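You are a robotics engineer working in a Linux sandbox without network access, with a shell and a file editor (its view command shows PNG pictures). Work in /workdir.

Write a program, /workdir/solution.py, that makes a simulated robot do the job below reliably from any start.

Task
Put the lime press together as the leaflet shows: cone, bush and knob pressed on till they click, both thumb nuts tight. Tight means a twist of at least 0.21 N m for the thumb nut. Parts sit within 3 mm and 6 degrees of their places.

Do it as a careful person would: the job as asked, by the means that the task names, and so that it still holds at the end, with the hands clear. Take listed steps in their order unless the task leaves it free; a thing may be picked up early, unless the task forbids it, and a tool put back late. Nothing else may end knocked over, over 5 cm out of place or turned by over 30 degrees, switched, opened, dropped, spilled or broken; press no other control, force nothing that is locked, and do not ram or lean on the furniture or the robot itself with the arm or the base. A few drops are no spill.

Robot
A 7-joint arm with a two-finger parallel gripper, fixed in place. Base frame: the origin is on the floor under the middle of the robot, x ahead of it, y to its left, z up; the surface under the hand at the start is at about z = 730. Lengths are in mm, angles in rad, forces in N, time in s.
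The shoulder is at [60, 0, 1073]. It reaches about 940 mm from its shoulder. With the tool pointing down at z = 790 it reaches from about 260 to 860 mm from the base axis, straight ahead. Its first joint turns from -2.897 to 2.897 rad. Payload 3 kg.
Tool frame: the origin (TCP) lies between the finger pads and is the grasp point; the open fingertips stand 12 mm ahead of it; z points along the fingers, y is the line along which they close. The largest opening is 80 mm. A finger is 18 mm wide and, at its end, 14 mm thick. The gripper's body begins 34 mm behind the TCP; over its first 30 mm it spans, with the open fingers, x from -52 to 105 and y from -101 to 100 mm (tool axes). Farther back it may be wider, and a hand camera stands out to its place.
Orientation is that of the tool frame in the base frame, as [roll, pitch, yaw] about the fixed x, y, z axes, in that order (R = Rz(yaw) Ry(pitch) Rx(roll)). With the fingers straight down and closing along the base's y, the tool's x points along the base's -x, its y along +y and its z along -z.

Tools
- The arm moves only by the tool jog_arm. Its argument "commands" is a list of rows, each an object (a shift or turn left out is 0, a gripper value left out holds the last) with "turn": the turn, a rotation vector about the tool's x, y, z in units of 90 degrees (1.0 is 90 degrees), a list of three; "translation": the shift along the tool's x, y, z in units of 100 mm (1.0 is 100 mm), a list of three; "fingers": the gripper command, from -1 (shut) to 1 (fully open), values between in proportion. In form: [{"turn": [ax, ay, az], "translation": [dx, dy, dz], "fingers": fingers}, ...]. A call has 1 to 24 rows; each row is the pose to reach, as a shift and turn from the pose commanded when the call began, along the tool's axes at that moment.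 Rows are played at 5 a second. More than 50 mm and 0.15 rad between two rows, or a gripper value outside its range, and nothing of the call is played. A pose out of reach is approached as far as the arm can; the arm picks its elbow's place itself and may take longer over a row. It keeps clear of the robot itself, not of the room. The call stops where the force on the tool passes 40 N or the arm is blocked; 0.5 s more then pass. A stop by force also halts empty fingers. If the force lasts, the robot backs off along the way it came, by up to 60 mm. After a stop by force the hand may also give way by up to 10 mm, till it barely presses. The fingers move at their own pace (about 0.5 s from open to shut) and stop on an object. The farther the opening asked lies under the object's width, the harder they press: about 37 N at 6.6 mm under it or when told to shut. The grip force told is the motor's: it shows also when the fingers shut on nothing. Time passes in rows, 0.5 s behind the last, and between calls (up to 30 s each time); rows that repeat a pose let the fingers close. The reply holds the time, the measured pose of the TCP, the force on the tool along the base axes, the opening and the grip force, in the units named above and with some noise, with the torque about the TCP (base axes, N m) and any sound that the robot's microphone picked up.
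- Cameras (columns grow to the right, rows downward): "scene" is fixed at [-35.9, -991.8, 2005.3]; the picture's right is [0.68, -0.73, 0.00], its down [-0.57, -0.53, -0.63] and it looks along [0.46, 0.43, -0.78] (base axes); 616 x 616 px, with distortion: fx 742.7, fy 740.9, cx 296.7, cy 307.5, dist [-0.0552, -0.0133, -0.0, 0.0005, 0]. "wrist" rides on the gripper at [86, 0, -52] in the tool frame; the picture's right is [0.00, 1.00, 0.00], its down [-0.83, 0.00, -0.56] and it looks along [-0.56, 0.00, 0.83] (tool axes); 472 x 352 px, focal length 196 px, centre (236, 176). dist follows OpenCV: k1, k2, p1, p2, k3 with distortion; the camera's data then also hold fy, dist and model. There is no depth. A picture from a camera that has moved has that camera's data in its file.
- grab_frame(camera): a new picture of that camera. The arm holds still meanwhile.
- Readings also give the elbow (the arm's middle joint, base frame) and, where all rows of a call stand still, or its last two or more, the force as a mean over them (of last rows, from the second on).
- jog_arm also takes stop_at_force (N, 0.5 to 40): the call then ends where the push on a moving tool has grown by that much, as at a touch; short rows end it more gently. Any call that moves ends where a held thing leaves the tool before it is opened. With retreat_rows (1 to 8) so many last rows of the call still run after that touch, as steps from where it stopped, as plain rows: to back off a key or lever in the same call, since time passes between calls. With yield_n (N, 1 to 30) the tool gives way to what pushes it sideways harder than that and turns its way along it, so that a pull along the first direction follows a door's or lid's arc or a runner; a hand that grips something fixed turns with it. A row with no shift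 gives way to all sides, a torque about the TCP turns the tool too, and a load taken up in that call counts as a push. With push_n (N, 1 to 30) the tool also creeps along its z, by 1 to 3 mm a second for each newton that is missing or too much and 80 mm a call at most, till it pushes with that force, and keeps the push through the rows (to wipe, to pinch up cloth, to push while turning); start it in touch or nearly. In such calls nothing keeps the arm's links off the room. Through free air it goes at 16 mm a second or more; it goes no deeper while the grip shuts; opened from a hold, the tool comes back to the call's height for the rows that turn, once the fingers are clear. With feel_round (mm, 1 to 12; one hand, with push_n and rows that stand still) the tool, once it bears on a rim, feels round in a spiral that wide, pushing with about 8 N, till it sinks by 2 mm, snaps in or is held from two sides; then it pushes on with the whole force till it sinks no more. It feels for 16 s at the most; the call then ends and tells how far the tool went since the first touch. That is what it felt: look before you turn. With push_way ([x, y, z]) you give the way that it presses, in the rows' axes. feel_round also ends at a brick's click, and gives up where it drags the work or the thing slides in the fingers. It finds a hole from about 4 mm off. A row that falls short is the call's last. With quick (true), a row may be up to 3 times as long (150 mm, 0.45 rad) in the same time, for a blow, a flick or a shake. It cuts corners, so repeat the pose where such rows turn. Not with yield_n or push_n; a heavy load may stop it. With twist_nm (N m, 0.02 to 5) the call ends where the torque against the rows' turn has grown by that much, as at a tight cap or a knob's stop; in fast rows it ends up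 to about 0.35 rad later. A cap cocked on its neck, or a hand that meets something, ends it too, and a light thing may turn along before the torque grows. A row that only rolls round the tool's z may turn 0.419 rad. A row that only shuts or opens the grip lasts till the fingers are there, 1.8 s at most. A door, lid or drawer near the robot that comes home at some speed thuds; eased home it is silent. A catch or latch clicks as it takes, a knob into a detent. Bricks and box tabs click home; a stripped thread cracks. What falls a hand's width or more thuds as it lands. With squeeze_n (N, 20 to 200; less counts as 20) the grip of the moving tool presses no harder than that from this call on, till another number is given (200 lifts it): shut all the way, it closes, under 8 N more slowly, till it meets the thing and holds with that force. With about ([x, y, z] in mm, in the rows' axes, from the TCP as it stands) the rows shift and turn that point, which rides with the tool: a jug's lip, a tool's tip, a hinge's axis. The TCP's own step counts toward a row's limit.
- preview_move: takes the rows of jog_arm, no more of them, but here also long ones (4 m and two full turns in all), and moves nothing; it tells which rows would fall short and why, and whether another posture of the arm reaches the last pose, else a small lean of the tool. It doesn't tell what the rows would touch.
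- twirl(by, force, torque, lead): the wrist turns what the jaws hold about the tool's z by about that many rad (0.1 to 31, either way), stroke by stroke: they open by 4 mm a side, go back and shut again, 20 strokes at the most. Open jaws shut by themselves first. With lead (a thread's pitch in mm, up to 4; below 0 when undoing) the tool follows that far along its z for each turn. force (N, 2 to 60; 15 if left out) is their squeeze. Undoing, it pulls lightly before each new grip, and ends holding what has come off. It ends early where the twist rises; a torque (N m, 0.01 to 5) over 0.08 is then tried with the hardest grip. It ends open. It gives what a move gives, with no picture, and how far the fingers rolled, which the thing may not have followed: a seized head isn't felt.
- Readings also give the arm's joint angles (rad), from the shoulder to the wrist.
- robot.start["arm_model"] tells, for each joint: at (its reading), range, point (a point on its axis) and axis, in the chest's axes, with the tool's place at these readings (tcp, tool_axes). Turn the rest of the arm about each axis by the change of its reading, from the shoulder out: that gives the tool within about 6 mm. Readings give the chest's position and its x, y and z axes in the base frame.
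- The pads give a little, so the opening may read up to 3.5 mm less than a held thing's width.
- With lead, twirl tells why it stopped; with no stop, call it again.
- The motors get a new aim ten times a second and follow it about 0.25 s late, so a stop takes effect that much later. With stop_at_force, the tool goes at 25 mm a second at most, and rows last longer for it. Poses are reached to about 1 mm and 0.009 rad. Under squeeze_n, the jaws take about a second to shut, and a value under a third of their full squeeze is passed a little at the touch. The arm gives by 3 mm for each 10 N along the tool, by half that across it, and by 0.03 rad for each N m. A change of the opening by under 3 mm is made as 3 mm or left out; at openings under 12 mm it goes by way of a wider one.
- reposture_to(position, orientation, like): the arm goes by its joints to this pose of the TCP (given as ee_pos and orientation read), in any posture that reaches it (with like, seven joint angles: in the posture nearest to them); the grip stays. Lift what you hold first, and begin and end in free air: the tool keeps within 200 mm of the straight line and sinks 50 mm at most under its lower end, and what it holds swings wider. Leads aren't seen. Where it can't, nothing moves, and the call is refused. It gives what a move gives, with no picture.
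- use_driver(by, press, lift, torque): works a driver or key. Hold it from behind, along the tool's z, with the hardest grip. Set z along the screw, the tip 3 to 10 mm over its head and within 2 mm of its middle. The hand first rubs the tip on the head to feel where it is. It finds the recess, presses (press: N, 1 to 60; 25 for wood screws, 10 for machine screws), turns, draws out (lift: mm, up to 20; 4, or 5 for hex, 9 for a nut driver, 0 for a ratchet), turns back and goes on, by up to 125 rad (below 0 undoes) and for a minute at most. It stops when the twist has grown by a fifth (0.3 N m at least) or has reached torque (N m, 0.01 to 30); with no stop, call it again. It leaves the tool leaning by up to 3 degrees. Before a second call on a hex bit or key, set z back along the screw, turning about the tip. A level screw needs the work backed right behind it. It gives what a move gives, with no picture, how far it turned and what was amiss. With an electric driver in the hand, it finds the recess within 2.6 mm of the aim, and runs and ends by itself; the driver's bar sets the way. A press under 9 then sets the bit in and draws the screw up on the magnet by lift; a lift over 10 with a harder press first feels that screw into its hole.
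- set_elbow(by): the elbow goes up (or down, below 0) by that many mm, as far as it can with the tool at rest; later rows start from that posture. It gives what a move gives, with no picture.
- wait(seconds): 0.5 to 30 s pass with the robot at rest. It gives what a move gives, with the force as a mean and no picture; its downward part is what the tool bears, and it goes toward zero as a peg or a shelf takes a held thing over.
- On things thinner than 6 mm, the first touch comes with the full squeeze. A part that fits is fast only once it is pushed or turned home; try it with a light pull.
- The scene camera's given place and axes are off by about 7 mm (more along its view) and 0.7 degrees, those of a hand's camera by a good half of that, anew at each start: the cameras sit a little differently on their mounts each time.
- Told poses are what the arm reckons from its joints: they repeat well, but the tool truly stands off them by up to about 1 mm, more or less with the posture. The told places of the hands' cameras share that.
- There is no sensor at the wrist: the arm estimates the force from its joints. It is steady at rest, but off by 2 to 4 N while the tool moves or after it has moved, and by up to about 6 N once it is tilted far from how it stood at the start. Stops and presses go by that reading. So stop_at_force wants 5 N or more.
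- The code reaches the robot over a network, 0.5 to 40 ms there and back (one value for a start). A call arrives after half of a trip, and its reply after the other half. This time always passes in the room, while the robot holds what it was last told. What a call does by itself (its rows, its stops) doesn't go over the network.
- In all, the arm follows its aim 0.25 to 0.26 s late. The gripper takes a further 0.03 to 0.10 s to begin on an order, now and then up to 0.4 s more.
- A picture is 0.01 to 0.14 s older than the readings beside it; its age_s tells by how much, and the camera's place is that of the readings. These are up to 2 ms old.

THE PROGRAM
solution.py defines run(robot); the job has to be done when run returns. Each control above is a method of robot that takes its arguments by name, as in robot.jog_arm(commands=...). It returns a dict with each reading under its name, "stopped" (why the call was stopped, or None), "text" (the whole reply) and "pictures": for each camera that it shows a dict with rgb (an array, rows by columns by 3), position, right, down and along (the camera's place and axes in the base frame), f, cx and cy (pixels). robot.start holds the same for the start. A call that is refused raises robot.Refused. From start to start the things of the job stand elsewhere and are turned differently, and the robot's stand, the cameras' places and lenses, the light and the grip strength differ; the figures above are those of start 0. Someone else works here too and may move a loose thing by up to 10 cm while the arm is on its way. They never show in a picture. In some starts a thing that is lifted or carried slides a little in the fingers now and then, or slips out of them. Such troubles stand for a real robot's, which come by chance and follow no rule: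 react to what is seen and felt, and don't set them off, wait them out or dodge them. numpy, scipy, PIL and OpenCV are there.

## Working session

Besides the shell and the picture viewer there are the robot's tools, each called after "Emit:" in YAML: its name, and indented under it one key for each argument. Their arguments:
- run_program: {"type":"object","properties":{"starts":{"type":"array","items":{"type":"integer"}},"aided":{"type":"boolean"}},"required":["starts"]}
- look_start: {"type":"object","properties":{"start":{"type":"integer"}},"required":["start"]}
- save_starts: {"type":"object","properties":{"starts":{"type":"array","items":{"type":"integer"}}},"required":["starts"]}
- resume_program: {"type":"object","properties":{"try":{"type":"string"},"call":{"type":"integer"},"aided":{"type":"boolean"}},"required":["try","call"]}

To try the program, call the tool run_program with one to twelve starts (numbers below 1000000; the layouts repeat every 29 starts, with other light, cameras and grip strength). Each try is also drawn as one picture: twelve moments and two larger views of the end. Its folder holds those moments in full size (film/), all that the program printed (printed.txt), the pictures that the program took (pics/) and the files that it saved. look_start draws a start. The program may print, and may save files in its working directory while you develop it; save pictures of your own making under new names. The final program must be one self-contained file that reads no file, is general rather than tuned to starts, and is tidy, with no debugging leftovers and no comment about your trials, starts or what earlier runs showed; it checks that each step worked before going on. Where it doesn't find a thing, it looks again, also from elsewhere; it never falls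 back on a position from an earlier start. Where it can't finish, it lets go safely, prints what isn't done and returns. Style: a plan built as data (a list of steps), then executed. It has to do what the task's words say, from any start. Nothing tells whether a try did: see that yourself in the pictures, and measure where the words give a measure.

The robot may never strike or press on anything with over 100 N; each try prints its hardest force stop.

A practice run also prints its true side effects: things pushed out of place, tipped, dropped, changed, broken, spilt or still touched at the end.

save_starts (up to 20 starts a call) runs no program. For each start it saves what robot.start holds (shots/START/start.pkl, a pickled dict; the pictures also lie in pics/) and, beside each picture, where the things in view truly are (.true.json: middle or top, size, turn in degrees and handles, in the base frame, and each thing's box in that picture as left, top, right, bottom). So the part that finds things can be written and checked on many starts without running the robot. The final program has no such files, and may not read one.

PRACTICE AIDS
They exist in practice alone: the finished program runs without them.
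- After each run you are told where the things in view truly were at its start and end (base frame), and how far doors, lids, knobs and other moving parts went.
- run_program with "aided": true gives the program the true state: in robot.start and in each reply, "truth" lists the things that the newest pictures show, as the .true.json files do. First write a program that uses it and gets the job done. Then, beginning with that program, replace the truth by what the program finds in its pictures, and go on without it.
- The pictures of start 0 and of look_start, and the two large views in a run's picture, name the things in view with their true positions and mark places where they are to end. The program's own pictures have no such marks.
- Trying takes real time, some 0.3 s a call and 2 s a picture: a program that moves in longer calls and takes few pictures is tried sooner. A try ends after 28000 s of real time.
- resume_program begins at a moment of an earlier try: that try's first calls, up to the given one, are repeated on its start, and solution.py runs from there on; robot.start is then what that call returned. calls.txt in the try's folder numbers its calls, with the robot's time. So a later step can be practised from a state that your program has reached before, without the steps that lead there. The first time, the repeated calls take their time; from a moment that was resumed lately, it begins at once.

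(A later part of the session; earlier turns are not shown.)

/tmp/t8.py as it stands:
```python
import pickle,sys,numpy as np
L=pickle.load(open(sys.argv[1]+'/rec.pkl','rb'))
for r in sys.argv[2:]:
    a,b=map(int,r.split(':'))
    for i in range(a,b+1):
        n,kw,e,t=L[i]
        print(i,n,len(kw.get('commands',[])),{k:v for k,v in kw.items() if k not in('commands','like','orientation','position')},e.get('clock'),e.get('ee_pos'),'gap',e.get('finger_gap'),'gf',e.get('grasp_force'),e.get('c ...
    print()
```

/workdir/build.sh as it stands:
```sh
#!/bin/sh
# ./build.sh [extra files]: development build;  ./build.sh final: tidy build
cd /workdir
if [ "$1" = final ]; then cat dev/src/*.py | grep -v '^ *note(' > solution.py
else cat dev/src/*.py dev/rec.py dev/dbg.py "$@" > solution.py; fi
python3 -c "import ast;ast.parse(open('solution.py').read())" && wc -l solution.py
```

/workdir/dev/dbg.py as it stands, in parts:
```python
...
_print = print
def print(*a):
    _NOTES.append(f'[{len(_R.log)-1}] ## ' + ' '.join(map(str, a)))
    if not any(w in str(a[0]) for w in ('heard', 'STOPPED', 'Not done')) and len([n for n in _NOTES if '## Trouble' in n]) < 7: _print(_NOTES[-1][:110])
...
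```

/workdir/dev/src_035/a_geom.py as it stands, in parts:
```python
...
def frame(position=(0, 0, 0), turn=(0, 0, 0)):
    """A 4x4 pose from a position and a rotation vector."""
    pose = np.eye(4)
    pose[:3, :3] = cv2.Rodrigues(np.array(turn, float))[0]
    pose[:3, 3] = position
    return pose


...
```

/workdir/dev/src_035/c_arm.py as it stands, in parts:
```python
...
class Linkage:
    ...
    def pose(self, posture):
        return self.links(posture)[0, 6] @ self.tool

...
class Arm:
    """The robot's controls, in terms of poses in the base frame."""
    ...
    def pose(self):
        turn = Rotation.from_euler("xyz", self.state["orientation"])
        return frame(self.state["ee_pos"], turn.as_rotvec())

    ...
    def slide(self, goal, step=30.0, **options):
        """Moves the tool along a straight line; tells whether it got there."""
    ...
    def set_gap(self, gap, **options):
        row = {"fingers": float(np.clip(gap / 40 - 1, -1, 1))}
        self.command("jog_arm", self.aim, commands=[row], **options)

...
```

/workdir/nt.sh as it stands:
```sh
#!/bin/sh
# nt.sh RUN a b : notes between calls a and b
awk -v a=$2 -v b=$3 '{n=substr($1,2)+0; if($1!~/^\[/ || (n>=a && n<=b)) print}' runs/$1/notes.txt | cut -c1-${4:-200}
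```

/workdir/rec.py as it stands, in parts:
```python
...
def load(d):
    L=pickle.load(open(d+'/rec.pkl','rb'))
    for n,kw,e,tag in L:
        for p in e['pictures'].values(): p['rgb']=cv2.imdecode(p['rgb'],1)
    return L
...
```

```bash
cd /workdir; ./dg.py 035 | head -120
```

```text
== 035_start17 cpu 93 pics 101 calls 400
   [28] find sieve 0.5 [528.8 117.3 758.8] t174 (true [528.0, 115.0, 754.0] t0)
   [106] insert [-1.36 0.35] short by 2.8 [0.0, -2.2, -0.2]
   [107] pushed -0.4 [-0.6, -2.1, 6.6]
   [128] review thumb nut 0.31
   [137] stage [562.45 220.95 848.2 ] cost 0.57 tilt 0
   [183] ## Trouble: the fingers missed the cross bar
   [196] stock 0.56 0.58 [-0.6 0.03]
   [205] review thumb nut 0.22
   [280] grip [0.44 0.35 0.39 0.06 0.05] [ 0.36 -0. 14.64 -0.23] [-0.08 -0.02 14.64 -0.23]
   [302] proof None [-0.28, -0.05, 0.13] 28.5
   [318] inspect thumb nut 0.42 [ 682.9 -395.1 753.6] t0 (true [682.0, -396.0, 750.0] t0)
   [330] track [0.28 0.28] [-0.22 0.59] 0.39 rough [-0.04 -0.29] [682.12 -48.78]
   [332] insert [-0.13 -0.74] short by 3.7 [-0.6, -1.4, 5.8]
   [333] pushed -0.1 [-0.2, -2.6, 5.8]
   [349] proof None [-0.17, -0.38, -0.13] 28.5
   [354] proof None [-0.31, -0.05, -0.15] 28.9
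   [365] track [0.23 0.49] [0.85 5.93] 1.24 rough [0.91 6. ] [683.61 -43.14]
== 035_start2 cpu 203 pics 133 calls 531
   [46] stage [579.86 349.25 788.4 ] cost 1.8 tilt 0
   [66] grip [0.53 0.52 0.57 0.53 0.05 0.05] [-0.49 0. 46.03 -0.11] [-1.32 -0. 46.39 0.51]
   [71] ## [71] STOPPED jog_arm: stopped in row 3: the held thing left the tool; the commanded pose is now the measured one F=[-1.1, -0.1, -1.7] p=[730.4, 47.7, 832.3]
   [71] ## Trouble: the cup slipped out of the fingers
   [81] stock 0.58 0.61 [0.15 0.55]
   [81] find cup 0.37 [800.6 494.5 767.8] t96 (true [732.0, 49.0, 786.0] t0)
   [86] inspect cup 0.14 [807.5 504. 755.1] t89 (true [732.0, 49.0, 786.0] t0)
   [86] find cup 0.17 [840. 503.2 756.5] t89 (true [732.0, 49.0, 786.0] t0)
   [112] hover 0.3 [ 0.69 -0.95 -0.01] cost 0.52 lean 0
   [117] grip [0.51 0.47 0.53 0.49 0.06 0.06] [-0.01 0. 45.64 0.06] [ 0.74 -0.06 45.21 0.7 ]
   [149] mate 0.31 [-0.19 -0.05]
   [151] mate 0.16 [-0.82 0.72]
   [179] track [0.54 0.74] [-0.68 -1.34] -0.29 rough [-0.39 -1.33] [731.32 49.12]
   [239] grip [0.59 0.53 0.6 0.6 ] [-1.43 0. 14.66 -6.82] [-1.01 -0.07 15.29 -7.05]
   [240] stage [581.41 318.7 757.57] cost 1.16 tilt 0
   [241] ## [241] STOPPED jog_arm: stopped in row 4: the held thing left the tool; the commanded pose is now the measured one F=[-0.7, 0.2, -0.9] p=[739.8, -258.9, 869.9]
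   [241] ## Trouble: the cross bar slipped out of the fingers
   [251] stock 0.69 0.72 [-0.09 0.59]
   [267] grip [0.5 0.55 0.63 0.63] [-0.15 -0. 13.23 0.11] [-0.28 -0.05 13.84 -0.11]
   [357] proof None [-0.19, -0.04, -0.18] 29.1
   [379] hover 0.39 [-0.51 -0.06 0. ] cost 3.43 lean 40
   [382] draw [-84.85 -84.85 0. ] [ 0.47 -0.12 -2.75] [-2.4, -0.4, -1.9]
   [384] drawn [2.0, 7.1, 8.5] [ 783.1 -142.4 760.6] None
   [392] inspect thumb nut 0.02 [ 790.4 -169.1 749.7] t180 (true [835.0, -101.0, 750.0] t0)
   [416] stage [611.02 256.23 758.1 ] cost 0.74 tilt 0
   [457] proof None [-0.15, -0.23, -0.33] 28.6
   [482] grip [0.74 0.66 0.75 0.75 0. 0. ] [-0.47 -0. 20.93 0.11] [-0.91 0. 21.39 -0. ]
   [484] ## [484] STOPPED reposture_to: the held thing left the tool; the commanded pose is now the measured one F=[0.2, 13.3, 0.4] p=[731.2, -93.1, 951.4]
   [484] ## [484] heard thud in reposture_to
   [484] ## Trouble: the knob slipped out of the fingers
   [493] stock 0.7 0.69 [-0.23 0.22]
   [513] insert [ 1.52 -1.15] short by 6.7 [-1.5, 0.5, -0.9]
   [514] pushed -0.6 [-4.5, 0.8, 6.5]
== 035_start23 cpu 95 pics 103 calls 432
   [45] grip [0.34 0.56 0.64 0.13 0.12 0.09] [24.48 -0. 38.59 35.01] [24.38 -0.01 37.83 35.91]
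   [46] stage [380.99 565.68 786.69] cost 1.89 tilt 0
   [66] grip [0.52 0.52 0.58 0.55 0.07 0.07] [ 0.15 0. 46.35 -0.11] [ 0.98 0.02 46.89 0.25]
   [104] mate 0.34 [-0.39 0.28]
   [275] proof None [0.26, -0.14, -0.13] 29.2
   [280] proof None [0.14, -0.13, -0.14] 29.2
   [326] proof None [0.2, -0.33, -0.05] 28.4
   [331] proof None [-0.1, 0.04, -0.17] 29.2
   [358] stage [297.85 522.25 764.9 ] cost 4.6 tilt 90
   [387] grip [0.41 0.52 0.58 0.32 0.24 0.18] [11.2 -0. 20.81 34.3 ] [11.76 0.02 21.39 34.52]
   [388] stage [297.79 522.9 766.04] cost 0.16 tilt 0
== 035_start28 cpu 159 pics 115 calls 472
   [28] find sieve 0.44 [561.3 -18.7 757.3] t172 (true [561.0, -19.0, 754.0] t0)
   [47] grip [0.45 0.5 0.56 0.55 0. 0. ] [-0.69 0. 45.92 -0.06] [-1.51 0.03 46.46 0.64]
   [137] inspect plunger 0.55 [851.7 384.4 806.4] t0 (true [854.0, 384.0, 804.0] t0)
   [146] stage [580.75 349.35 846.5 ] cost 1.12 tilt 0
   [229] insert [-1.91 0.14] short by 8.4 [0.5, -0.2, 0.7]
   [230] pushed 8.4 [-0.1, 0.9, 7.4]
   [232] grip [0.65 0.72 0.67 0.06] [ 0.11 -0.05 23.02 -0.17] [-2.17 -0.11 23.34 -5.37]
   [251] ## [251] STOPPED jog_arm: stopped in row 3: the force on the tool passed its limit at 40 N (the readings are from after the stop); the commanded pose is now the mea
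   [275] stage [581.84 319.24 759.4 ] cost 0.79 tilt 0
   [315] proof None [0.08, 0.14, 0.12] 29.3
   [320] proof None [0.12, 0.02, 0.03] 29.3
   [374] sits thumb nut [0.44 0.81] 2.7 [731.3 117.8 916.4] t0 (true [732.0, 117.0, 916.0] t0)
   [374] ## Trouble: the thumb nut isn't tight
   [383] stock 0.6 0.6 [-0.21 0.52]
   [396] proof None [0.07, 0.28, 0.27] 29.3
   [420] grip [0.36 0.21 0.3 0.05 0.05 0. ] [ 9.84 -0. 18.69 27.96] [ 9.28 -0.28 18.99 27.96]
   [421] grip [0.34 0.23 0.32 0.06 0.06 0. ] [ 9.28 -0.28 18.99 27.96] [ 8.72 -0.35 19.29 27.96]
   [421] stage [579.77 260.43 764. ] cost 1.08 tilt 0
   [423] ## [423] STOPPED reposture_to: the held thing left the tool; the commanded pose is now the measured one F=[4.3, 12.2, 5.0] p=[721.0, -177.7, 953.8]
   [423] ## [423] heard thud in reposture_to
   [423] ## Trouble: the knob slipped out of the fingers
   [435] stock 0.67 0.67 [-0.17 -0.22]
   [449] grip [0.55 0.63 0.66 0.67 0. 0. ] [-0.22 -0. 20.42 0. ] [-0.72 -0.03 21.14 0.32]
== 035_start306 cpu 94 pics 98 calls 390
   [40] grip [0.6 0.59 0.66 0.27 0.08 0.08] [-0.01 -0. 45.35 0.11] [-0.78 0.01 45.72 0.73]
   [139] stage [278. 591.1 845.9] cost 0.45 tilt 0
   [179] draw [ 45.92 -110.87 0. ] [ 0.24 0.01 -1.9 ] [1.0, -2.6, 1.7]
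   [181] drawn [-0.4, -1.0, 7.3] [764.9 330.2 767.9] None
   [199] grip [0.4 0.55 0.62 0.62] [-1.5 -0.02 12.95 0.11] [-2.37 -0. 16.66 1.17]
   [205] insert [0. 0.] short by 15.8 [1.7, -0.1, 0.5]
   [290] proof None [0.02, 0.11, 0.07] 29.1
   [295] proof None [0.36, 0.08, -0.02] 28.6
   [338] proof None [0.16, 0.11, 0.06] 29.1
   [343] proof None [0.03, 0.01, 0.08] 29.3
   [372] insert [0.39 1.42] short by 7.0 [1.5, -1.6, 0.5]
   [373] pushed -0.5 [-0.4, -5.0, 7.6]
== 035_start5 cpu 130 pics 118 calls 461
   [40] grip [0.48 0.36 0.4 0.52 0.01 0.02] [ 0.26 0. 45.79 0.23] [-0.88 -0.02 46.79 -0.92]
   [140] stage [240.71 621.67 846.7 ] cost 0.49 tilt 0
   [189] stage [283.82 580.29 757.2 ] cost 0.72 tilt 0
   [190] ## [190] STOPPED jog_arm: stopped in row 3: the held thing left the tool; the commanded pose is now the measured one F=[1.1, -0.2, -0.3] p=[654.8, 399.1, 857.3]
   [190] ## Trouble: the thumb nut slipped out of the fingers
   [202] stock 0.69 0.7 [0.05 0.05]
   [221] hover 0.0 [-1.9 -0.32 0. ] cost 0.21 lean 0
   [221] ## Trouble: the thumb nut isn't where it was
   [235] stock 0.7 0.7 [-0.35 0.01]
   [252] draw [ -0. -120. 0.] [ 0.79 0.35 -1.6 ] [-0.9, 1.1, -0.3]
   [254] drawn [-0.6, 1.1, 6.5] [697.3 389. 770. ] None
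   [360] proof None [0.09, 0.04, 0.17] 29.0
   [365] proof None [-0.16, 0.1, 0.05] 28.4
   [409] proof None [-0.26, -0.01, 0.17] 29.2
   [414] proof None [-0.27, 0.04, 0.13] 29.2
```

```bash
cd /workdir; ./nt.sh 035_start28 215 262; python3 /tmp/t8.py runs/035_start28 226:256 | cut -c1-230
```

```text
[217] hover 0.88 [ 0.3  -0.08  0.  ] cost 0.1 lean 0
[220] gap 27.4
[225] line up -90 drop 0 cost 0.61
[226] mate 0.68 [ 0.25 -0.21]
[229] insert [-1.91  0.14] short by 8.4 [0.5, -0.2, 0.7]
[230] pushed 8.4 [-0.1, 0.9, 7.4]
[232] grip [0.65 0.72 0.67 0.06] [ 0.11 -0.05 23.02 -0.17] [-2.17 -0.11 23.34 -5.37]
[232] mate 0.79 [ 1.11 -2.04]
[235] insert [-0.46 -1.84] short by -0.3 [1.9, -0.8, 7.8]
[242] sits bush [0.42 0.44] 0.9 [730.8  49.  907.2] t4 (true [731.0, 49.0, 906.0] t0)
[244] hover 0.6 [0.13 0.89 0.  ] cost 0.44 lean 0
[251] ##   [251] STOPPED jog_arm: stopped in row 3: the force on the tool passed its limit at 40 N (the readings are from after the stop); the commanded pose is now the measured one F=[1.0, -0.6, 1.1]
[251] ##   [251] heard snap in jog_arm
[251] pressed 927.5 [1.0, -0.6, 1.1] True
cpu 159 pics 115 calls 472
226 grab_frame 0 {'camera': 'wrist'} None None gap None gf None None  
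227 jog_arm 1 {} 329.4 [730.4, 49.6, 976.6] gap 27.4 gf 31.7 [1.7, -0.7, -0.1]  
228 jog_arm 5 {'stop_at_force': 8.0} 330.9 [730.6, 49.8, 959.9] gap 27.4 gf 31.5 [1.6, -1.3, 0.6]  
229 jog_arm 11 {'stop_at_force': 8.0} 333.7 [732.0, 49.6, 926.8] gap 27.4 gf 31.8 [0.5, -0.2, 0.7]  stopped in row 11: the force on the tool changed b
230 jog_arm 8 {'push_n': 8, 'push_way': [-1.5655879370690684e-16, 0.0015926529164869844, 0.9999987317275395]} 335.9 [732.1, 49.7, 926.8] gap 27.4 gf 32.2 [-0.1, 0.9, 7.4]  
231 jog_arm 8 {} 338.0 [731.6, 48.8, 987.3] gap 27.4 gf 32.5 [1.3, -0.8, 1.3]  
232 grab_frame 0 {'camera': 'wrist'} None None gap None gf None None  
233 jog_arm 1 {} 338.9 [731.1, 48.7, 973.0] gap 27.4 gf 31.8 [1.2, -0.6, 0.6]  
234 jog_arm 4 {'stop_at_force': 8.0} 340.2 [730.6, 47.5, 955.7] gap 27.4 gf 32.0 [0.8, -0.5, 0.7]  
235 jog_arm 11 {'stop_at_force': 8.0} 342.9 [731.5, 49.3, 918.5] gap 27.4 gf 31.8 [1.9, -0.8, 7.8]  
236 jog_arm 1 {} 344.2 [731.4, 49.2, 918.6] gap 40.3 gf 0.1 [2.1, 0.1, 1.6]  
237 jog_arm 2 {} 345.1 [730.8, 49.3, 959.4] gap 40.3 gf 0.1 [0.0, -1.1, 0.7]  
238 jog_arm 2 {} 346.5 [730.9, 49.3, 988.5] gap 40.3 gf 0.2 [1.6, -1.0, 0.5]  
239 reposture_to 0 {} 348.1 [728.4, 72.8, 1008.3] gap 40.3 gf 0.0 [1.5, -0.6, 1.4]  
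240 grab_frame 0 {'camera': 'wrist'} None None gap None gf None None  
241 reposture_to 0 {} 351.9 [713.0, 36.0, 1008.3] gap 40.3 gf 0.1 [-0.3, -0.7, 0.1]  
242 grab_frame 0 {'camera': 'wrist'} None None gap None gf None None  
243 reposture_to 0 {} 353.6 [731.1, 49.4, 975.4] gap 40.3 gf 0.0 [1.8, 0.3, 0.5]  
244 grab_frame 0 {'camera': 'wrist'} None None gap None gf None None  
245 jog_arm 1 {} 354.4 [731.4, 50.6, 975.4] gap 40.3 gf 0.1 [1.9, -0.3, 0.5]  
246 jog_arm 1 {} 355.3 [731.5, 50.7, 975.3] gap 15.2 gf 0.1 [2.0, -0.3, 0.5]  
247 jog_arm 1 {} 356.0 [731.7, 50.6, 949.3] gap 15.2 gf 0.0 [1.4, -0.6, 2.1]  
248 jog_arm 6 {'stop_at_force': 8.0} 357.7 [731.2, 49.9, 928.8] gap 15.2 gf 0.0 [1.0, -0.8, 2.1]  
249 jog_arm 8 {'push_n': 14, 'push_way': [1.2246467991473532e-16, -0.0, 1.0]} 359.9 [732.2, 50.4, 928.6] gap 15.2 gf 0.1 [-3.3, -1.0, 15.7]  
250 jog_arm 8 {'push_n': 20, 'push_way': [0.0029999955000019015, 0.001592645749554028, 0.9999942317366217]} 362.0 [732.2, 50.4, 928.5] gap 15.2 gf 0.1 [-2.0, -0.1, 19.5]  
251 jog_arm 8 {'push_n': 25, 'push_way': [0.006999942833473233, 0.0035925578418417306, 0.9999690466851867]} 363.0 [732.0, 50.6, 927.5] gap 15.2 gf 0.1 [1.0, -0.6, 1.1] snap stopped in row 3: the force on the tool passed its
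252 jog_arm 2 {} 363.9 [731.7, 50.2, 971.8] gap 15.2 gf 0.0 [1.0, -0.3, -0.5]  
253 jog_arm 2 {} 365.4 [732.2, 50.7, 1031.4] gap 15.2 gf 0.0 [0.5, -0.3, 0.1]  
254 reposture_to 0 {} 366.5 [750.8, -24.5, 966.4] gap 15.2 gf 0.1 [1.7, 0.0, 2.7]  
255 reposture_to 0 {} 367.9 [753.4, -110.3, 902.4] gap 15.2 gf 0.0 [1.6, -0.6, 0.7]  
256 jog_arm 2 {} 368.8 [753.8, -110.2, 842.5] gap 15.2 gf 0.0 [-0.2, 0.2, 1.5]  
```

```bash
cd /workdir; ./nt.sh 035_start17 322 372; python3 /tmp/t8.py runs/035_start17 340:362 | cut -c1-230
```

```text
[324] gap 29.2
[329] line up -90 drop 0 cost 2.14
[330] track [0.28 0.28] [-0.22  0.59] 0.39 rough [-0.04 -0.29] [682.12 -48.78]
[330] mate 0.74 [-0.13 -0.71]
[332] insert [-0.13 -0.74] short by 3.7 [-0.6, -1.4, 5.8]
[333] pushed -0.1 [-0.2, -2.6, 5.8]
[339] sits thumb nut [0.62 0.63] 0.4 [682.4  18.6 921.8] t1 (true [682.0, 18.0, 920.0] t0)
[341] hover 0.74 [-0.18 -0.05  0.  ] cost 0.2 lean 0
[346] twirl 24 [682.   18.1 921.9] None 18.5 [0.2, -1.1, -0.8]
[349] proof None [-0.17, -0.38, -0.13] 28.5
[351] twirl 23 [679.5  16.9 918.7] None 13.561 [1.7, -1.0, 0.1]
[354] proof None [-0.31, -0.05, -0.15] 28.9
[356] twirl 9 [680.9  24.6 919.1] the twist at the wrist rose to the torque asked for 3.665 [0.7, -2.7, 1.0]
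[359] proof stopped in row 2: the torque grew by the amount asked; the commanded pose is now the measured one [0.02, -0.11, -0.25] 29.2
[365] track [0.23 0.49] [0.85 5.93] 1.24 rough [0.91 6.  ] [683.61 -43.14]
[365] sits thumb nut [0.73 0.73] 0.8 [681.4  24.6 914.3] t1 (true [681.0, 23.0, 912.0] t0)
[370] inspect knob 0.71 [ 555.  -439.2  758.8] t0 (true [554.0, -440.0, 757.0] t0)
cpu 93 pics 101 calls 400
340 reposture_to 0 {} 614.0 [682.7, 18.7, 974.9] gap 42.2 gf 0.1 [1.1, -2.3, 1.6]  
341 grab_frame 0 {'camera': 'wrist'} None None gap None gf None None  
342 jog_arm 1 {} 614.8 [682.6, 18.7, 974.6] gap 42.2 gf 0.1 [1.3, -2.5, 1.8]  
343 jog_arm 1 {} 616.0 [682.6, 18.7, 974.6] gap 39.2 gf 0.0 [1.2, -2.6, 1.9]  
344 jog_arm 1 {} 616.8 [683.0, 18.7, 947.5] gap 39.2 gf 0.1 [0.0, 0.0, 1.3]  
345 jog_arm 6 {'stop_at_force': 8.0} 618.5 [682.5, 17.7, 927.6] gap 39.2 gf 0.0 [-0.6, -1.2, 1.4]  
346 twirl 0 {'by': 24.0, 'force': 20, 'torque': 0.4, 'lead': 1.25} 683.4 [682.0, 18.1, 921.9] gap 45.5 gf 0.1 [0.2, -1.1, -0.8]  
347 jog_arm 7 {} 685.4 [682.5, 18.3, 922.1] gap 45.5 gf 0.2 [1.4, -1.2, -0.9]  
348 jog_arm 1 {} 686.3 [682.2, 18.3, 922.1] gap 28.5 gf 43.2 [1.1, -0.9, -0.8]  
349 jog_arm 20 {'twist_nm': 0.35} 690.8 [682.1, 18.3, 921.8] gap 28.5 gf 43.2 [-2.7, 0.4, 0.5]  
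350 jog_arm 1 {} 691.5 [682.1, 18.2, 921.8] gap 41.4 gf 0.0 [-0.8, -0.4, 0.3]  
351 twirl 0 {'by': 22.685837720205683, 'force': 20, 'torque': 0.4, 'lead': 1.25} 754.6 [679.5, 16.9, 918.7] gap 44.8 gf 0.0 [1.7, -1.0, 0.1]  
352 jog_arm 7 {} 756.5 [679.5, 16.7, 918.8] gap 44.8 gf 0.1 [1.3, -0.4, -1.7]  
353 jog_arm 1 {} 757.4 [680.0, 17.2, 918.7] gap 28.9 gf 42.5 [0.7, -1.1, -1.6]  
354 jog_arm 20 {'twist_nm': 0.35} 762.3 [678.9, 17.6, 918.4] gap 28.9 gf 43.1 [-1.0, -0.9, 0.4]  
355 jog_arm 1 {} 763.2 [679.8, 17.8, 919.4] gap 41.8 gf 0.1 [1.9, -1.2, 0.4]  
356 twirl 0 {'by': 9.124837720205683, 'force': 20, 'torque': 0.4, 'lead': 1.25} 811.9 [680.9, 24.6, 919.1] gap 45.5 gf 0.0 [0.7, -2.7, 1.0]  the twist at the wrist rose to the torque asked fo
357 jog_arm 7 {} 813.8 [680.8, 24.3, 919.0] gap 45.5 gf 0.1 [0.0, -1.2, 1.3]  
358 jog_arm 1 {} 815.2 [680.7, 24.2, 918.9] gap 29.2 gf 43.2 [1.3, -1.4, 1.6]  
359 jog_arm 20 {'twist_nm': 0.35} 816.1 [680.7, 24.3, 918.9] gap 29.2 gf 43.0 [-1.7, -0.3, 2.1]  stopped in row 2: the torque grew by the amount as
360 jog_arm 1 {} 817.0 [680.7, 24.3, 918.9] gap 42.2 gf 0.1 [-0.7, -1.4, 1.2]  
361 jog_arm 2 {} 817.9 [680.4, 24.3, 964.0] gap 42.2 gf 0.1 [-0.2, 0.1, -0.4]  
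362 reposture_to 0 {} 821.0 [666.8, 7.9, 1021.7] gap 42.2 gf 0.1 [0.2, -1.2, 0.2]  
```

```bash
cd /workdir; python3 /tmp/t8.py runs/035_start28 360:408 | cut -c1-260; ./nt.sh 035_start28 386 412; cat /tmp/t8.py
```

```text
360 grab_frame 0 {'camera': 'wrist'} None None gap None gf None None  
361 jog_arm 1 {} 677.5 [731.9, 118.4, 972.8] gap 41.0 gf 0.1 [1.2, -1.2, 1.3]  
362 jog_arm 1 {} 678.2 [731.9, 118.4, 972.9] gap 41.0 gf 0.0 [1.3, -1.1, 1.3]  
363 jog_arm 1 {} 679.1 [732.2, 118.2, 945.7] gap 41.0 gf 0.1 [1.3, -0.8, 1.5]  
364 jog_arm 6 {'stop_at_force': 8.0} 680.8 [732.0, 118.3, 926.0] gap 41.0 gf 0.0 [1.0, 0.3, 1.4]  
365 twirl 0 {'by': 24.0, 'force': 20, 'torque': 0.4, 'lead': 1.25} 743.8 [731.8, 117.8, 923.1] gap 45.6 gf 0.0 [0.9, -0.9, 1.3]  
366 jog_arm 7 {} 745.7 [732.1, 118.4, 923.7] gap 45.6 gf 0.1 [0.1, -0.2, 0.1]  
367 jog_arm 1 {} 746.6 [731.9, 118.3, 923.5] gap 29.3 gf 31.9 [-0.4, -0.4, 0.5]  
368 jog_arm 20 {'twist_nm': 0.35} 750.5 [732.1, 118.3, 923.4] gap 29.3 gf 31.8 [1.0, -0.2, 0.5]  stopped in row 14: the torque grew by the amount a
369 jog_arm 1 {} 751.4 [732.1, 118.3, 923.4] gap 42.2 gf 0.0 [1.0, -0.2, 0.5]  
370 jog_arm 2 {} 752.3 [731.8, 117.4, 968.8] gap 42.2 gf 0.1 [2.0, 0.7, -0.5]  
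371 reposture_to 0 {} 754.7 [710.2, 125.9, 1014.8] gap 42.2 gf 0.0 [0.8, -0.2, 0.0]  
372 grab_frame 0 {'camera': 'wrist'} None None gap None gf None None  
373 reposture_to 0 {} 759.3 [744.6, 100.7, 1014.8] gap 42.2 gf 0.1 [0.5, -1.3, 0.5]  
374 grab_frame 0 {'camera': 'wrist'} None None gap None gf None None  
375 jog_arm 1 {} 760.3 [744.5, 100.7, 1014.8] gap 42.2 gf 0.0 [0.5, -1.2, 0.4]  
376 reposture_to 0 {} 763.7 [429.9, -86.1, 1173.2] gap 42.2 gf 0.0 [0.3, -1.2, 0.4]  
377 jog_arm 1 {} 764.6 [429.9, -86.1, 1173.2] gap 80.2 gf 0.1 [0.2, -1.3, 0.5]  
378 reposture_to 0 {} 766.6 [621.6, -150.0, 1092.5] gap 80.2 gf 0.1 [1.4, 0.2, 1.6]  
379 grab_frame 0 {'camera': 'wrist'} None None gap None gf None None  
380 reposture_to 0 {} 768.1 [621.2, 51.2, 1092.7] gap 80.2 gf 0.2 [1.2, -0.5, 0.9]  
381 grab_frame 0 {'camera': 'wrist'} None None gap None gf None None  
382 reposture_to 0 {} 769.8 [621.2, 250.5, 1092.2] gap 80.2 gf 0.0 [2.0, -1.1, 0.4]  
383 grab_frame 0 {'camera': 'wrist'} None None gap None gf None None  
384 reposture_to 0 {} 772.2 [708.3, 113.9, 1021.0] gap 80.2 gf 0.0 [0.5, -0.3, 0.9]  
385 grab_frame 0 {'camera': 'wrist'} None None gap None gf None None  
386 reposture_to 0 {} 777.5 [752.9, 120.8, 1022.1] gap 80.2 gf 0.1 [1.2, -0.9, 1.1]  
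387 grab_frame 0 {'camera': 'wrist'} None None gap None gf None None  
388 reposture_to 0 {} 779.6 [714.1, 114.3, 993.8] gap 80.2 gf 0.1 [1.2, -0.1, 0.6]  
389 jog_arm 2 {} 780.5 [731.5, 117.2, 970.5] gap 80.2 gf 0.0 [2.2, -0.3, 0.9]  
390 grab_frame 0 {'camera': 'wrist'} None None gap None gf None None  
391 jog_arm 1 {} 781.3 [730.1, 118.2, 969.7] gap 80.2 gf 0.0 [1.8, -0.3, 0.3]  
392 jog_arm 1 {} 782.2 [730.1, 118.2, 969.7] gap 39.9 gf 0.0 [1.8, -0.4, 0.2]  
393 jog_arm 1 {} 783.0 [730.3, 118.4, 942.7] gap 39.9 gf 0.1 [0.7, -0.3, 1.3]  
394 jog_arm 6 {'stop_at_force': 8.0} 784.7 [730.3, 118.3, 922.7] gap 39.9 gf 0.1 [0.3, 0.0, 1.3]  
395 jog_arm 1 {} 785.6 [730.2, 118.2, 922.7] gap 29.3 gf 32.4 [-0.2, -0.1, 1.3]  
396 jog_arm 20 {'twist_nm': 0.35} 790.9 [730.5, 118.9, 922.6] gap 29.3 gf 31.7 [4.7, 1.2, 1.1]  
397 jog_arm 1 {} 791.8 [729.9, 118.4, 922.7] gap 41.0 gf 0.0 [1.6, -0.2, 0.9]  
398 twirl 0 {'by': 23.59291886010284, 'force': 20, 'torque': 0.4, 'lead': 1.25} 856.7 [731.8, 118.4, 917.9] gap 45.6 gf 0.0 [1.2, 0.6, 1.0]  
399 jog_arm 7 {} 858.6 [732.3, 118.0, 917.9] gap 45.6 gf 0.0 [1.0, -0.2, 1.7]  
400 jog_arm 1 {} 859.5 [731.7, 118.3, 917.9] gap 28.9 gf 32.0 [0.6, -1.2, 3.6]  
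401 jog_arm 20 {'twist_nm': 0.35} 860.5 [731.7, 118.4, 917.8] gap 28.9 gf 32.0 [1.0, 0.4, 1.9]  stopped in row 3: the torque grew by the amount as
402 jog_arm 1 {} 861.4 [731.7, 118.3, 917.9] gap 42.2 gf 0.0 [0.8, 0.2, 1.2]  
403 jog_arm 2 {} 862.3 [731.5, 117.9, 962.5] gap 42.2 gf 0.1 [2.1, 0.0, 0.3]  
404 reposture_to 0 {} 864.3 [710.3, 126.0, 1014.4] gap 42.2 gf 0.0 [1.8, 0.2, 0.8]  
405 grab_frame 0 {'camera': 'wrist'} None None gap None gf None None  
406 reposture_to 0 {} 870.3 [753.6, 121.0, 1014.4] gap 42.2 gf 0.0 [1.0, -0.7, 1.4]  
407 grab_frame 0 {'camera': 'wrist'} None None gap None gf None None  
408 reposture_to 0 {} 875.0 [650.2, -354.0, 924.1] gap 42.2 gf 0.1 [2.1, -0.7, 1.5]  

[387] sits thumb nut [0.76 0.82] 0.4 [731.5 117.6 917.1] t1 (true [732.0, 117.0, 916.0] t0)
[390] hover 0.81 [-1.36  0.8   0.  ] cost 0.2 lean 0
[396] proof None [0.07, 0.28, 0.27] 29.3
[398] twirl 24 [731.8 118.4 917.9] None 19.897 [1.2, 0.6, 1.0]
[401] proof stopped in row 3: the torque grew by the amount asked; the commanded pose is now the measured one [-0.02, 0.23, -0.06] 28.9
[407] sits thumb nut [0.72 0.72] 0.1 [731.1 118.  912.9] t1 (true [732.0, 117.0, 912.0] t0)
[412] inspect knob 0.7 [ 675.2 -349.7  758.2] t0 (true [676.0, -350.0, 757.0] t0)
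cpu 159 pics 115 calls 472
import pickle,sys,numpy as np
L=pickle.load(open(sys.argv[1]+'/rec.pkl','rb'))
for r in sys.argv[2:]:
    a,b=map(int,r.split(':'))
    for i in range(a,b+1):
        n,kw,e,t=L[i]
        print(i,n,len(kw.get('commands',[])),{k:v for k,v in kw.items() if k not in('commands','like','orientation','position')},e.get('clock'),e.get('ee_pos'),'gap',e.get('finger_gap'),'gf',e.get('grasp_force'),e.get('contact_force'),e.get('heard') or '',(e.get('stopped') or '')[:50])
    print()
```

```bash
cd /workdir; grep -h -E "proof|twirl|sits thumb" runs/035_*/notes.txt | cut -c1-200 | sed 's/the commanded pose is now the measured one//; s/the torque grew by the amount asked;//; s/the twist at the wrist rose to the torque asked for/ROSE/' | grep -v "920\.\|921\.[0-9]\] t" 
```

```text
[302] proof None [-0.28, -0.05, 0.13] 28.5
[304] twirl 20 [ 681.6 -117.9  918.5] None 15.708 [-0.8, -2.1, 1.8]
[307] proof stopped in row 5:   [-0.06, -0.09, -0.11] 28.9
[313] sits thumb nut [0.61 0.62] 0.4 [ 681.8 -117.3  914.2] t0 (true [682.0, -119.0, 913.0] t0)
[346] twirl 24 [682.   18.1 921.9] None 18.5 [0.2, -1.1, -0.8]
[349] proof None [-0.17, -0.38, -0.13] 28.5
[351] twirl 23 [679.5  16.9 918.7] None 13.561 [1.7, -1.0, 0.1]
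[354] proof None [-0.31, -0.05, -0.15] 28.9
[356] twirl 9 [680.9  24.6 919.1] ROSE 3.665 [0.7, -2.7, 1.0]
[359] proof stopped in row 2:   [0.02, -0.11, -0.25] 29.2
[365] sits thumb nut [0.73 0.73] 0.8 [681.4  24.6 914.3] t1 (true [681.0, 23.0, 912.0] t0)
[354] twirl 24 [731.9 -18.7 922.3] None 17.453 [0.0, -0.2, -0.9]
[357] proof None [-0.19, -0.04, -0.18] 29.1
[362] proof stopped in row 11:   [-0.19, -0.26, -0.2] 29.1
[368] sits thumb nut [0.7  0.71] 0.3 [732.2 -18.6 912.5] t1 (true [732.0, -18.0, 913.0] t0)
[454] twirl 24 [732.1 117.9 921.2] None 21.118 [-2.9, 1.8, -1.6]
[457] proof None [-0.15, -0.23, -0.33] 28.6
[459] twirl 20 [731.9 117.7 919.7] None 16.057 [-1.9, 0.8, -0.9]
[462] proof stopped in row 4:   [-0.28, 0.14, -0.23] 29.1
[468] sits thumb nut [0.71 0.76] 0.4 [731.6 117.7 911.5] t1 (true [732.0, 118.0, 912.0] t0)
[272] twirl 24 [600.5 433.4 921.1] None 16.581 [-0.3, 0.9, 0.7]
[275] proof None [0.26, -0.14, -0.13] 29.2
[277] twirl 24 [600.6 432.1 917.6] None 16.057 [-1.4, -2.8, 0.0]
[280] proof None [0.14, -0.13, -0.14] 29.2
[282] twirl 9 [601.1 432.1 916.7] None 8.552 [-1.8, -2.5, 0.0]
[285] proof stopped in row 2:   [0.02, -0.03, -0.35] 28.4
[291] sits thumb nut [0.64 0.72] 0.6 [599.7 432.3 912.7] t0 (true [601.0, 433.0, 912.0] t0)
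[323] twirl 24 [505.  530.4 921.5] None 18.326 [-0.1, -1.5, 2.8]
[326] proof None [0.2, -0.33, -0.05] 28.4
[328] twirl 23 [505.  529.5 918.9] None 15.708 [-0.7, -1.6, 1.3]
[331] proof None [-0.1, 0.04, -0.17] 29.2
[333] twirl 7 [505.4 529.1 918.9] ROSE 2.618 [-0.9, 0.4, 0.7]
[336] proof stopped in row 8:   [0.11, -0.28, -0.37] 28.4
[342] sits thumb nut [0.72 0.76] 0.8 [503.8 529.3 912.3] t1 (true [505.0, 530.0, 912.0] t0)
[312] twirl 24 [731.2 -18.1 922. ] None 17.453 [1.5, -0.3, 0.5]
[315] proof None [0.08, 0.14, 0.12] 29.3
[317] twirl 24 [731.6 -17.5 918.7] None 15.708 [0.8, 0.4, 1.4]
[320] proof None [0.12, 0.02, 0.03] 29.3
[322] twirl 8 [730.8 -18.7 917.5] ROSE 5.585 [0.9, -1.2, 0.9]
[325] proof stopped in row 10:   [-0.04, 0.09, 0.03] 28.5
[331] sits thumb nut [0.61 0.61] 0.3 [730.3 -18.3 912.9] t1 (true [731.0, -19.0, 912.0] t0)
[365] twirl 24 [731.8 117.8 923.1] None 18.151 [0.9, -0.9, 1.3]
[368] proof stopped in row 14:   [-0.19, 0.06, 0.47] 29.3
[374] sits thumb nut [0.44 0.81] 2.7 [731.3 117.8 916.4] t0 (true [732.0, 117.0, 916.0] t0)
[387] sits thumb nut [0.76 0.82] 0.4 [731.5 117.6 917.1] t1 (true [732.0, 117.0, 916.0] t0)
[396] proof None [0.07, 0.28, 0.27] 29.3
[398] twirl 24 [731.8 118.4 917.9] None 19.897 [1.2, 0.6, 1.0]
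[401] proof stopped in row 3:   [-0.02, 0.23, -0.06] 28.9
[407] sits thumb nut [0.72 0.72] 0.1 [731.1 118.  912.9] t1 (true [732.0, 117.0, 912.0] t0)
[287] twirl 24 [601.4 433.7 923.1] None 16.581 [2.7, 0.1, -0.8]
[290] proof None [0.02, 0.11, 0.07] 29.1
[292] twirl 24 [601.6 433.9 919.9] None 16.057 [2.4, 0.4, 0.1]
[295] proof None [0.36, 0.08, -0.02] 28.6
[297] twirl 9 [601.2 433.5 918.8] ROSE 4.363 [1.9, -2.0, 0.2]
[299] proof stopped in row 2:   [0.24, 0.27, 0.0] 28.6
[305] sits thumb nut [0.58 0.6 ] 0.6 [601.9 433.7 911.5] t2 (true [601.0, 434.0, 912.0] t0)
[335] twirl 24 [505.3 530.5 922.3] None 21.118 [2.5, -1.8, -0.3]
[338] proof None [0.16, 0.11, 0.06] 29.1
[340] twirl 20 [505.6 529.4 919.2] None 15.533 [1.3, -0.1, 0.3]
[343] proof None [0.03, 0.01, 0.08] 29.3
[348] proof stopped in row 2:   [0.21, 0.05, -0.05] 28.6
[354] sits thumb nut [0.67 0.73] 0.3 [505.  531.1 912.7] t2 (true [505.0, 531.0, 912.0] t0)
[357] twirl 24 [565.8 469.3 924.2] None 15.708 [0.9, -0.3, 1.1]
[360] proof None [0.09, 0.04, 0.17] 29.0
[362] twirl 24 [565.  468.8 921.6] None 16.057 [0.4, 0.0, 1.1]
[365] proof None [-0.16, 0.1, 0.05] 28.4
[367] twirl 9 [565.6 468.1 921.8] ROSE 7.365 [2.5, -0.1, -0.4]
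[369] proof stopped in row 2:   [0.04, 0.11, 0.05] 28.4
[375] sits thumb nut [0.63 0.63] 0.1 [565.2 467.8 912.6] t1 (true [565.0, 468.0, 912.0] t0)
[406] twirl 24 [469.9 564.5 923.4] None 17.977 [-1.4, -0.2, 0.0]
[409] proof None [-0.26, -0.01, 0.17] 29.2
[411] twirl 23 [469.7 564.6 921.1] None 15.708 [0.1, -0.3, 0.1]
[414] proof None [-0.27, 0.04, 0.13] 29.2
[416] twirl 8 [469.7 564.4 921.6] ROSE 3.386 [-1.7, -0.7, 1.2]
[419] proof stopped in row 3:   [-0.2, 0.08, 0.05] 28.4
[425] sits thumb nut [0.68 0.66] 0.5 [469.2 564.4 912.4] t1 (true [469.0, 565.0, 912.0] t0)
```

```bash
cd /workdir; cat > /tmp/t53.py <<'EOF'
import pickle,sys,glob,numpy as np
for d in sorted(glob.glob('runs/03[25]_*')):
    L=pickle.load(open(d+'/rec.pkl','rb'))
    for i,(n,kw,e,t) in enumerate(L):
        if n=='jog_arm' and 'twist_nm' in kw:
            a,b,c=L[i-1][2],e,L[i+1][2]
            print(d[5:],i,(e['stopped'] or 'none')[11:17],'gf',e['grasp_force'],'Tz',a['ft_torque'][2],b['ft_torque'][2],c['ft_torque'][2],'dT',round(b['ft_torque'][2]-c['ft_torque'][2],2),'dyaw',round(b['orientation'][2]-c['orientation'][2],3),'dq7',round(b['joint angles'][6]-c['joint angles'][6],3))
EOF
python3 /tmp/t53.py
```

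```text
032_start17 428 row 2: gf 42.8 Tz -0.01 -0.31 -0.18 dT -0.13 dyaw -0.009 dq7 0.007
032_start17 476  gf 43.2 Tz -0.04 0.01 0.03 dT -0.02 dyaw 0.0 dq7 0.0
032_start17 505 row 5: gf 42.8 Tz 0.02 -0.32 -0.15 dT -0.17 dyaw -0.011 dq7 0.009
032_start18 267 row 8: gf 33.1 Tz 0.11 -0.16 0.0 dT -0.16 dyaw 0.0 dq7 0.0
032_start18 311  gf 0.0 Tz -0.13 0.04 0.04 dT 0.0 dyaw -0.001 dq7 0.0
032_start18 340 row 6: gf 35.2 Tz 0.04 -0.39 0.0 dT -0.39 dyaw -0.009 dq7 0.009
032_start2 313 row 2: gf 44.8 Tz -0.33 -0.61 -0.37 dT -0.24 dyaw 0.0 dq7 0.002
032_start2 423 row 2: gf 44.7 Tz -0.28 -0.63 -0.18 dT -0.45 dyaw -0.009 dq7 0.009
032_start21 301 row 5: gf 36.7 Tz 0.1 -0.17 0.03 dT -0.2 dyaw -0.001 dq7 0.0
032_start21 345 row 3: gf 37.2 Tz 0.0 -0.33 0.03 dT -0.36 dyaw -0.008 dq7 0.009
032_start22 276 row 3: gf 41.2 Tz 0.06 -0.19 -0.1 dT -0.09 dyaw 0.0 dq7 0.002
032_start22 342 row 8: gf 41.2 Tz -0.08 -0.33 -0.12 dT -0.21 dyaw -0.005 dq7 0.005
032_start24 291 row 7: gf 28.0 Tz -0.1 -0.39 -0.02 dT -0.37 dyaw -0.009 dq7 0.008
032_start24 337 row 7: gf 28.1 Tz 0.06 -0.39 -0.19 dT -0.2 dyaw -0.014 dq7 0.014
032_start26 340 row 2: gf 43.8 Tz 0.15 -0.34 0.05 dT -0.39 dyaw -0.01 dq7 0.007
032_start26 386 row 2: gf 43.9 Tz 0.19 0.0 0.14 dT -0.14 dyaw -0.009 dq7 0.009
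032_start27 276 row 3: gf 42.0 Tz 0.28 0.02 0.16 dT -0.14 dyaw -0.009 dq7 0.009
032_start27 319 row 2: gf 41.9 Tz -0.26 -0.22 -0.07 dT -0.15 dyaw -0.008 dq7 0.007
035_start17 302  gf 43.2 Tz -0.01 0.13 0.07 dT 0.06 dyaw 0.0 dq7 0.0
035_start17 307 row 5: gf 43.2 Tz -0.15 -0.11 -0.04 dT -0.07 dyaw 0.0 dq7 0.0
035_start17 349  gf 43.2 Tz -0.06 -0.13 -0.14 dT 0.01 dyaw 0.0 dq7 0.004
035_start17 354  gf 43.1 Tz -0.21 -0.15 -0.22 dT 0.07 dyaw 0.001 dq7 0.004
035_start17 359 row 2: gf 43.0 Tz -0.07 -0.25 -0.05 dT -0.2 dyaw -0.009 dq7 0.007
035_start2 357  gf 45.2 Tz -0.17 -0.18 -0.19 dT 0.01 dyaw 0.0 dq7 0.0
035_start2 362 row 11 gf 44.9 Tz -0.42 -0.2 -0.2 dT 0.0 dyaw 0.0 dq7 0.0
035_start2 457  gf 45.3 Tz -0.23 -0.33 -0.35 dT 0.02 dyaw 0.001 dq7 0.0
035_start2 462 row 4: gf 44.9 Tz -0.26 -0.23 -0.27 dT 0.04 dyaw -0.009 dq7 0.009
035_start23 275  gf 28.8 Tz -0.12 -0.13 -0.14 dT 0.01 dyaw 0.0 dq7 0.0
035_start23 280  gf 28.7 Tz -0.16 -0.14 -0.11 dT -0.03 dyaw 0.0 dq7 -0.001
035_start23 285 row 2: gf 29.1 Tz -0.22 -0.35 -0.19 dT -0.16 dyaw 0.0 dq7 0.0
035_start23 326  gf 28.4 Tz -0.1 -0.05 -0.04 dT -0.01 dyaw 0.0 dq7 0.0
035_start23 331  gf 29.0 Tz -0.11 -0.17 -0.19 dT 0.02 dyaw 0.0 dq7 0.0
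035_start23 336 row 8: gf 29.0 Tz -0.09 -0.37 -0.13 dT -0.24 dyaw -0.009 dq7 0.009
035_start28 315  gf 32.1 Tz 0.16 0.12 0.1 dT 0.02 dyaw 0.0 dq7 -0.002
035_start28 320  gf 32.2 Tz 0.19 0.03 0.02 dT 0.01 dyaw 0.0 dq7 0.0
035_start28 325 row 10 gf 31.8 Tz 0.33 0.03 0.2 dT -0.17 dyaw 0.0 dq7 0.0
035_start28 368 row 14 gf 31.8 Tz 0.11 0.47 0.5 dT -0.03 dyaw 0.0 dq7 0.0
035_start28 396  gf 31.7 Tz 0.36 0.27 0.23 dT 0.04 dyaw 0.002 dq7 -0.001
035_start28 401 row 3: gf 32.0 Tz 0.11 -0.06 0.1 dT -0.16 dyaw -0.009 dq7 0.008
035_start306 290  gf 37.5 Tz -0.02 0.07 0.07 dT 0.0 dyaw 0.0 dq7 0.0
035_start306 295  gf 38.5 Tz 0.02 -0.02 -0.02 dT 0.0 dyaw 0.0 dq7 0.0
035_start306 299 row 2: gf 38.0 Tz 0.06 0.0 0.14 dT -0.14 dyaw -0.009 dq7 0.007
035_start306 338  gf 38.2 Tz 0.12 0.06 0.06 dT 0.0 dyaw 0.0 dq7 0.0
035_start306 343  gf 38.1 Tz 0.07 0.08 0.04 dT 0.04 dyaw 0.009 dq7 -0.008
035_start306 348 row 2: gf 38.3 Tz 0.01 -0.05 0.12 dT -0.17 dyaw -0.01 dq7 0.008
035_start5 360  gf 36.7 Tz 0.13 0.17 0.15 dT 0.02 dyaw 0.0 dq7 0.0
035_start5 365  gf 37.1 Tz 0.11 0.05 0.04 dT 0.01 dyaw 0.0 dq7 0.0
035_start5 369 row 2: gf 37.5 Tz 0.19 0.05 0.14 dT -0.09 dyaw -0.009 dq7 0.007
035_start5 409  gf 36.9 Tz 0.16 0.17 0.16 dT 0.01 dyaw 0.0 dq7 0.0
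035_start5 414  gf 37.0 Tz 0.25 0.13 0.14 dT -0.01 dyaw 0.0 dq7 0.0
035_start5 419 row 3: gf 36.9 Tz 0.27 0.05 0.3 dT -0.25 dyaw -0.009 dq7 0.008
```

```bash
cd /workdir; cat dev/dbg.py; cat dev/rec.py; cat dev/x3.py | head -30; python3 /tmp/t8.py runs/035_start2 358:364 | cut -c1-200; sed -n 355,368p runs/035_start2/calls.txt | cut -c1-150
```

```text
_R = None; _NOTES = []
_NAMES = {id(CUP):'steel juice cup',id(SIEVE):'pip sieve',id(CONE):'ribbed cone',id(PLUNGER):'plunger',id(BAR):'cross bar',id(BUSH):'guide bush',id(NUT):'thumb nut',id(KNOB):'push knob'}
def _fmt(a):
    if isinstance(a, Body):
        if a.pose is None: return 'None'
        s = f'{a.middle.round(1)} t{tilt_of(a.pose)/DEG:.0f}'
        T = [t for t in _R.truth or [] if t['name'] == _NAMES.get(id(a.shape))]
        if T:
            t = min(T, key=lambda t: norm(t['centre'] - a.middle)); s += f' (true {t["centre"]} t{t["tilt"]})'
        return s
    if isinstance(a, np.ndarray): return str(a.round(2))
    return str(a)
def note(*a): _NOTES.append(f'[{len(_R.log)-1}] ' + ' '.join(_fmt(x) for x in a))
_print = print
def print(*a):
    _NOTES.append(f'[{len(_R.log)-1}] ## ' + ' '.join(map(str, a)))
    if not any(w in str(a[0]) for w in ('heard', 'STOPPED', 'Not done')) and len([n for n in _NOTES if '## Trouble' in n]) < 7: _print(_NOTES[-1][:110])
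_run = run
def run(robot):
    global _R
    _R = _Rec(robot); t0 = _tm.process_time()
    try: _run(_R)
    except Exception: _NOTES.append(_tb.format_exc()); raise
    finally:
        _R.save(); _NOTES.append(f'cpu {_tm.process_time()-t0:.0f} pics {_R.npic} calls {len(_R.log)}'); open('notes.txt', 'w').write('\n'.join(_NOTES) + '\n')


# ================= development recorder =================
import pickle as _pk, time as _tm, traceback as _tb
np.set_printoptions(precision=2, suppress=True, linewidth=170)
class _Rec:
    def __init__(s, robot):
        s._r = robot; s.start = robot.start; s.Refused = robot.Refused; s.log = []; s.tag = ''; s.truth = {}; s.npic = 0
        s._keep('start', {}, robot.start)
    def _keep(s, name, kw, r):
        e = dict(r); e.pop('text', None)
        e['pictures'] = {c: {**p, 'rgb': cv2.imencode('.png', p['rgb'])[1]} for c, p in (r.get('pictures') or {}).items()}
        s.log.append((name, kw, e, s.tag))
        if r.get('truth') is not None: s.truth = r['truth']
    def __getattr__(s, name):
        f = getattr(s._r, name)
        def call(**kw):
            r = f(**kw); s._keep(name, kw, r)
            if name == 'grab_frame': s.npic += 1
            if r.get('stopped') and 'stop_at_force' not in kw and 'twist_nm' not in kw and name != 'twirl': print(f'  [{len(s.log)-1}] STOPPED {name}: {r["stopped"]} F={r.get("contact_force")} p={r.get("ee_pos")}')
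            if r.get('heard'): print(f'  [{len(s.log)-1}] heard {r["heard"]} in {name}')
            return r
        return call
    def save(s): _pk.dump(s.log, open('rec.pkl', 'wb'))

def _run(robot):
    mover = Mover(Arm(robot), Bench([Part(pose=None, **entry) for entry in KIT]))
    scout = Scout(mover); hands = Hands(scout); fitter = Fitter(hands); scout.begin(); arm = mover.arm
    nut = max(mover.bench.parts[6:8], key=lambda p: norm(p.middle[:2]))
    scout.inspect(nut)
    for k in range(2):
        pulls, frees = hands.pulls(nut)
        attempt(hands.draw_out, nut, pulls); attempt(scout.inspect, nut)
358 jog_arm 1 {} 597.0 [731.8, -18.4, 921.9] gap 42.0 gf 0.1 [-1.2, 0.5, -1.9]  
359 twirl 0 {'by': 23.732837720205683, 'force': 20, 'torque': 0.4, 'lead': 1.25} 659.7 [732.2, -18.2, 920.6] gap 45.2 gf 0.0 [-0.3, 0.7, -2.5]  
360 jog_arm 7 {} 661.6 [732.3, -18.1, 920.5] gap 45.2 gf 0.2 [-0.7, -0.6, -3.1]  
361 jog_arm 1 {} 662.5 [732.1, -18.4, 920.5] gap 29.1 gf 44.9 [-1.0, -1.1, -2.9]  
362 jog_arm 20 {'twist_nm': 0.35} 666.9 [732.1, -18.4, 920.4] gap 29.1 gf 44.9 [-2.2, -1.3, -1.3]  stopped in row 11: the torque grew by the amount a
363 jog_arm 1 {} 667.8 [732.1, -18.4, 920.4] gap 41.1 gf 0.0 [-2.3, -1.0, -1.4]  
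364 jog_arm 2 {} 668.7 [731.5, -18.1, 965.1] gap 41.1 gf 0.0 [-1.4, -0.6, -2.1]  

355 590.3 s jog_arm
356 591.2 s jog_arm
357 596.1 s jog_arm
358 597.0 s jog_arm
359 659.7 s twirl
360 661.6 s jog_arm
361 662.5 s jog_arm
362 666.9 s jog_arm
363 667.8 s jog_arm
364 668.7 s jog_arm
365 672.8 s reposture_to
366 672.8 s grab_frame
367 677.3 s reposture_to
368 677.3 s grab_frame
```

```bash
cd /workdir; cat > dev/x4.py <<'EOF'
def _run(robot):
    arm = Arm(robot)
    def nut():
        r = robot.grab_frame(camera='wrist')
        t = min([t for t in r['truth'] if t['name'] == 'thumb nut'], key=lambda t: norm(t['centre'] - arm.pose[:3, 3]))
        return t['centre'][2], t.get('turn', t.get('yaw'))
    out = [str(nut())]
    for k in range(16):
        base = arm.aim
        arm.set_gap(0)
        t0 = arm.state['ft_torque'][2]
        arm.slide(arm.aim @ frame(turn=(0, 0, 0.08)))
        t1, y1 = arm.state['ft_torque'][2], arm.state['orientation'][2]
        arm.set_gap(42)
        t2, y2 = arm.state['ft_torque'][2], arm.state['orientation'][2]
        out.append(f'{k} up {t0-t1:.2f} held {t2-t1:.2f} spring {(y2-y1)/-0.03:.2f} {nut()} {arm.state.get("heard") or ""}')
        if k % 4 == 3: arm.slide(arm.aim @ frame(turn=(0, 0, -0.32)))
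    _print('\n'.join(out))
EOF
./build.sh dev/x4.py; python3 -c "
import pickle
L=pickle.load(open('runs/035_start2/rec.pkl','rb'));print([t for t in L[366][2]['truth'] if 'nut' in t['name']])"
```

```text
1808 solution.py
[{'name': 'thumb nut', 'centre': [732.0, -18.0, 913.0], 'size': [30.0, 30.0, 17.0], 'yaw': 75.0, 'tilt': 0, 'foot_top_z': [905.0, 922.0]}, {'name': 'thumb nut', 'centre': [860.0, -72.0, 750.0], 'size': [30.0, 30.0, 17.0], 'yaw': 79.0, 'tilt': 0, 'foot_top_z': [742.0, 759.0]}]
```

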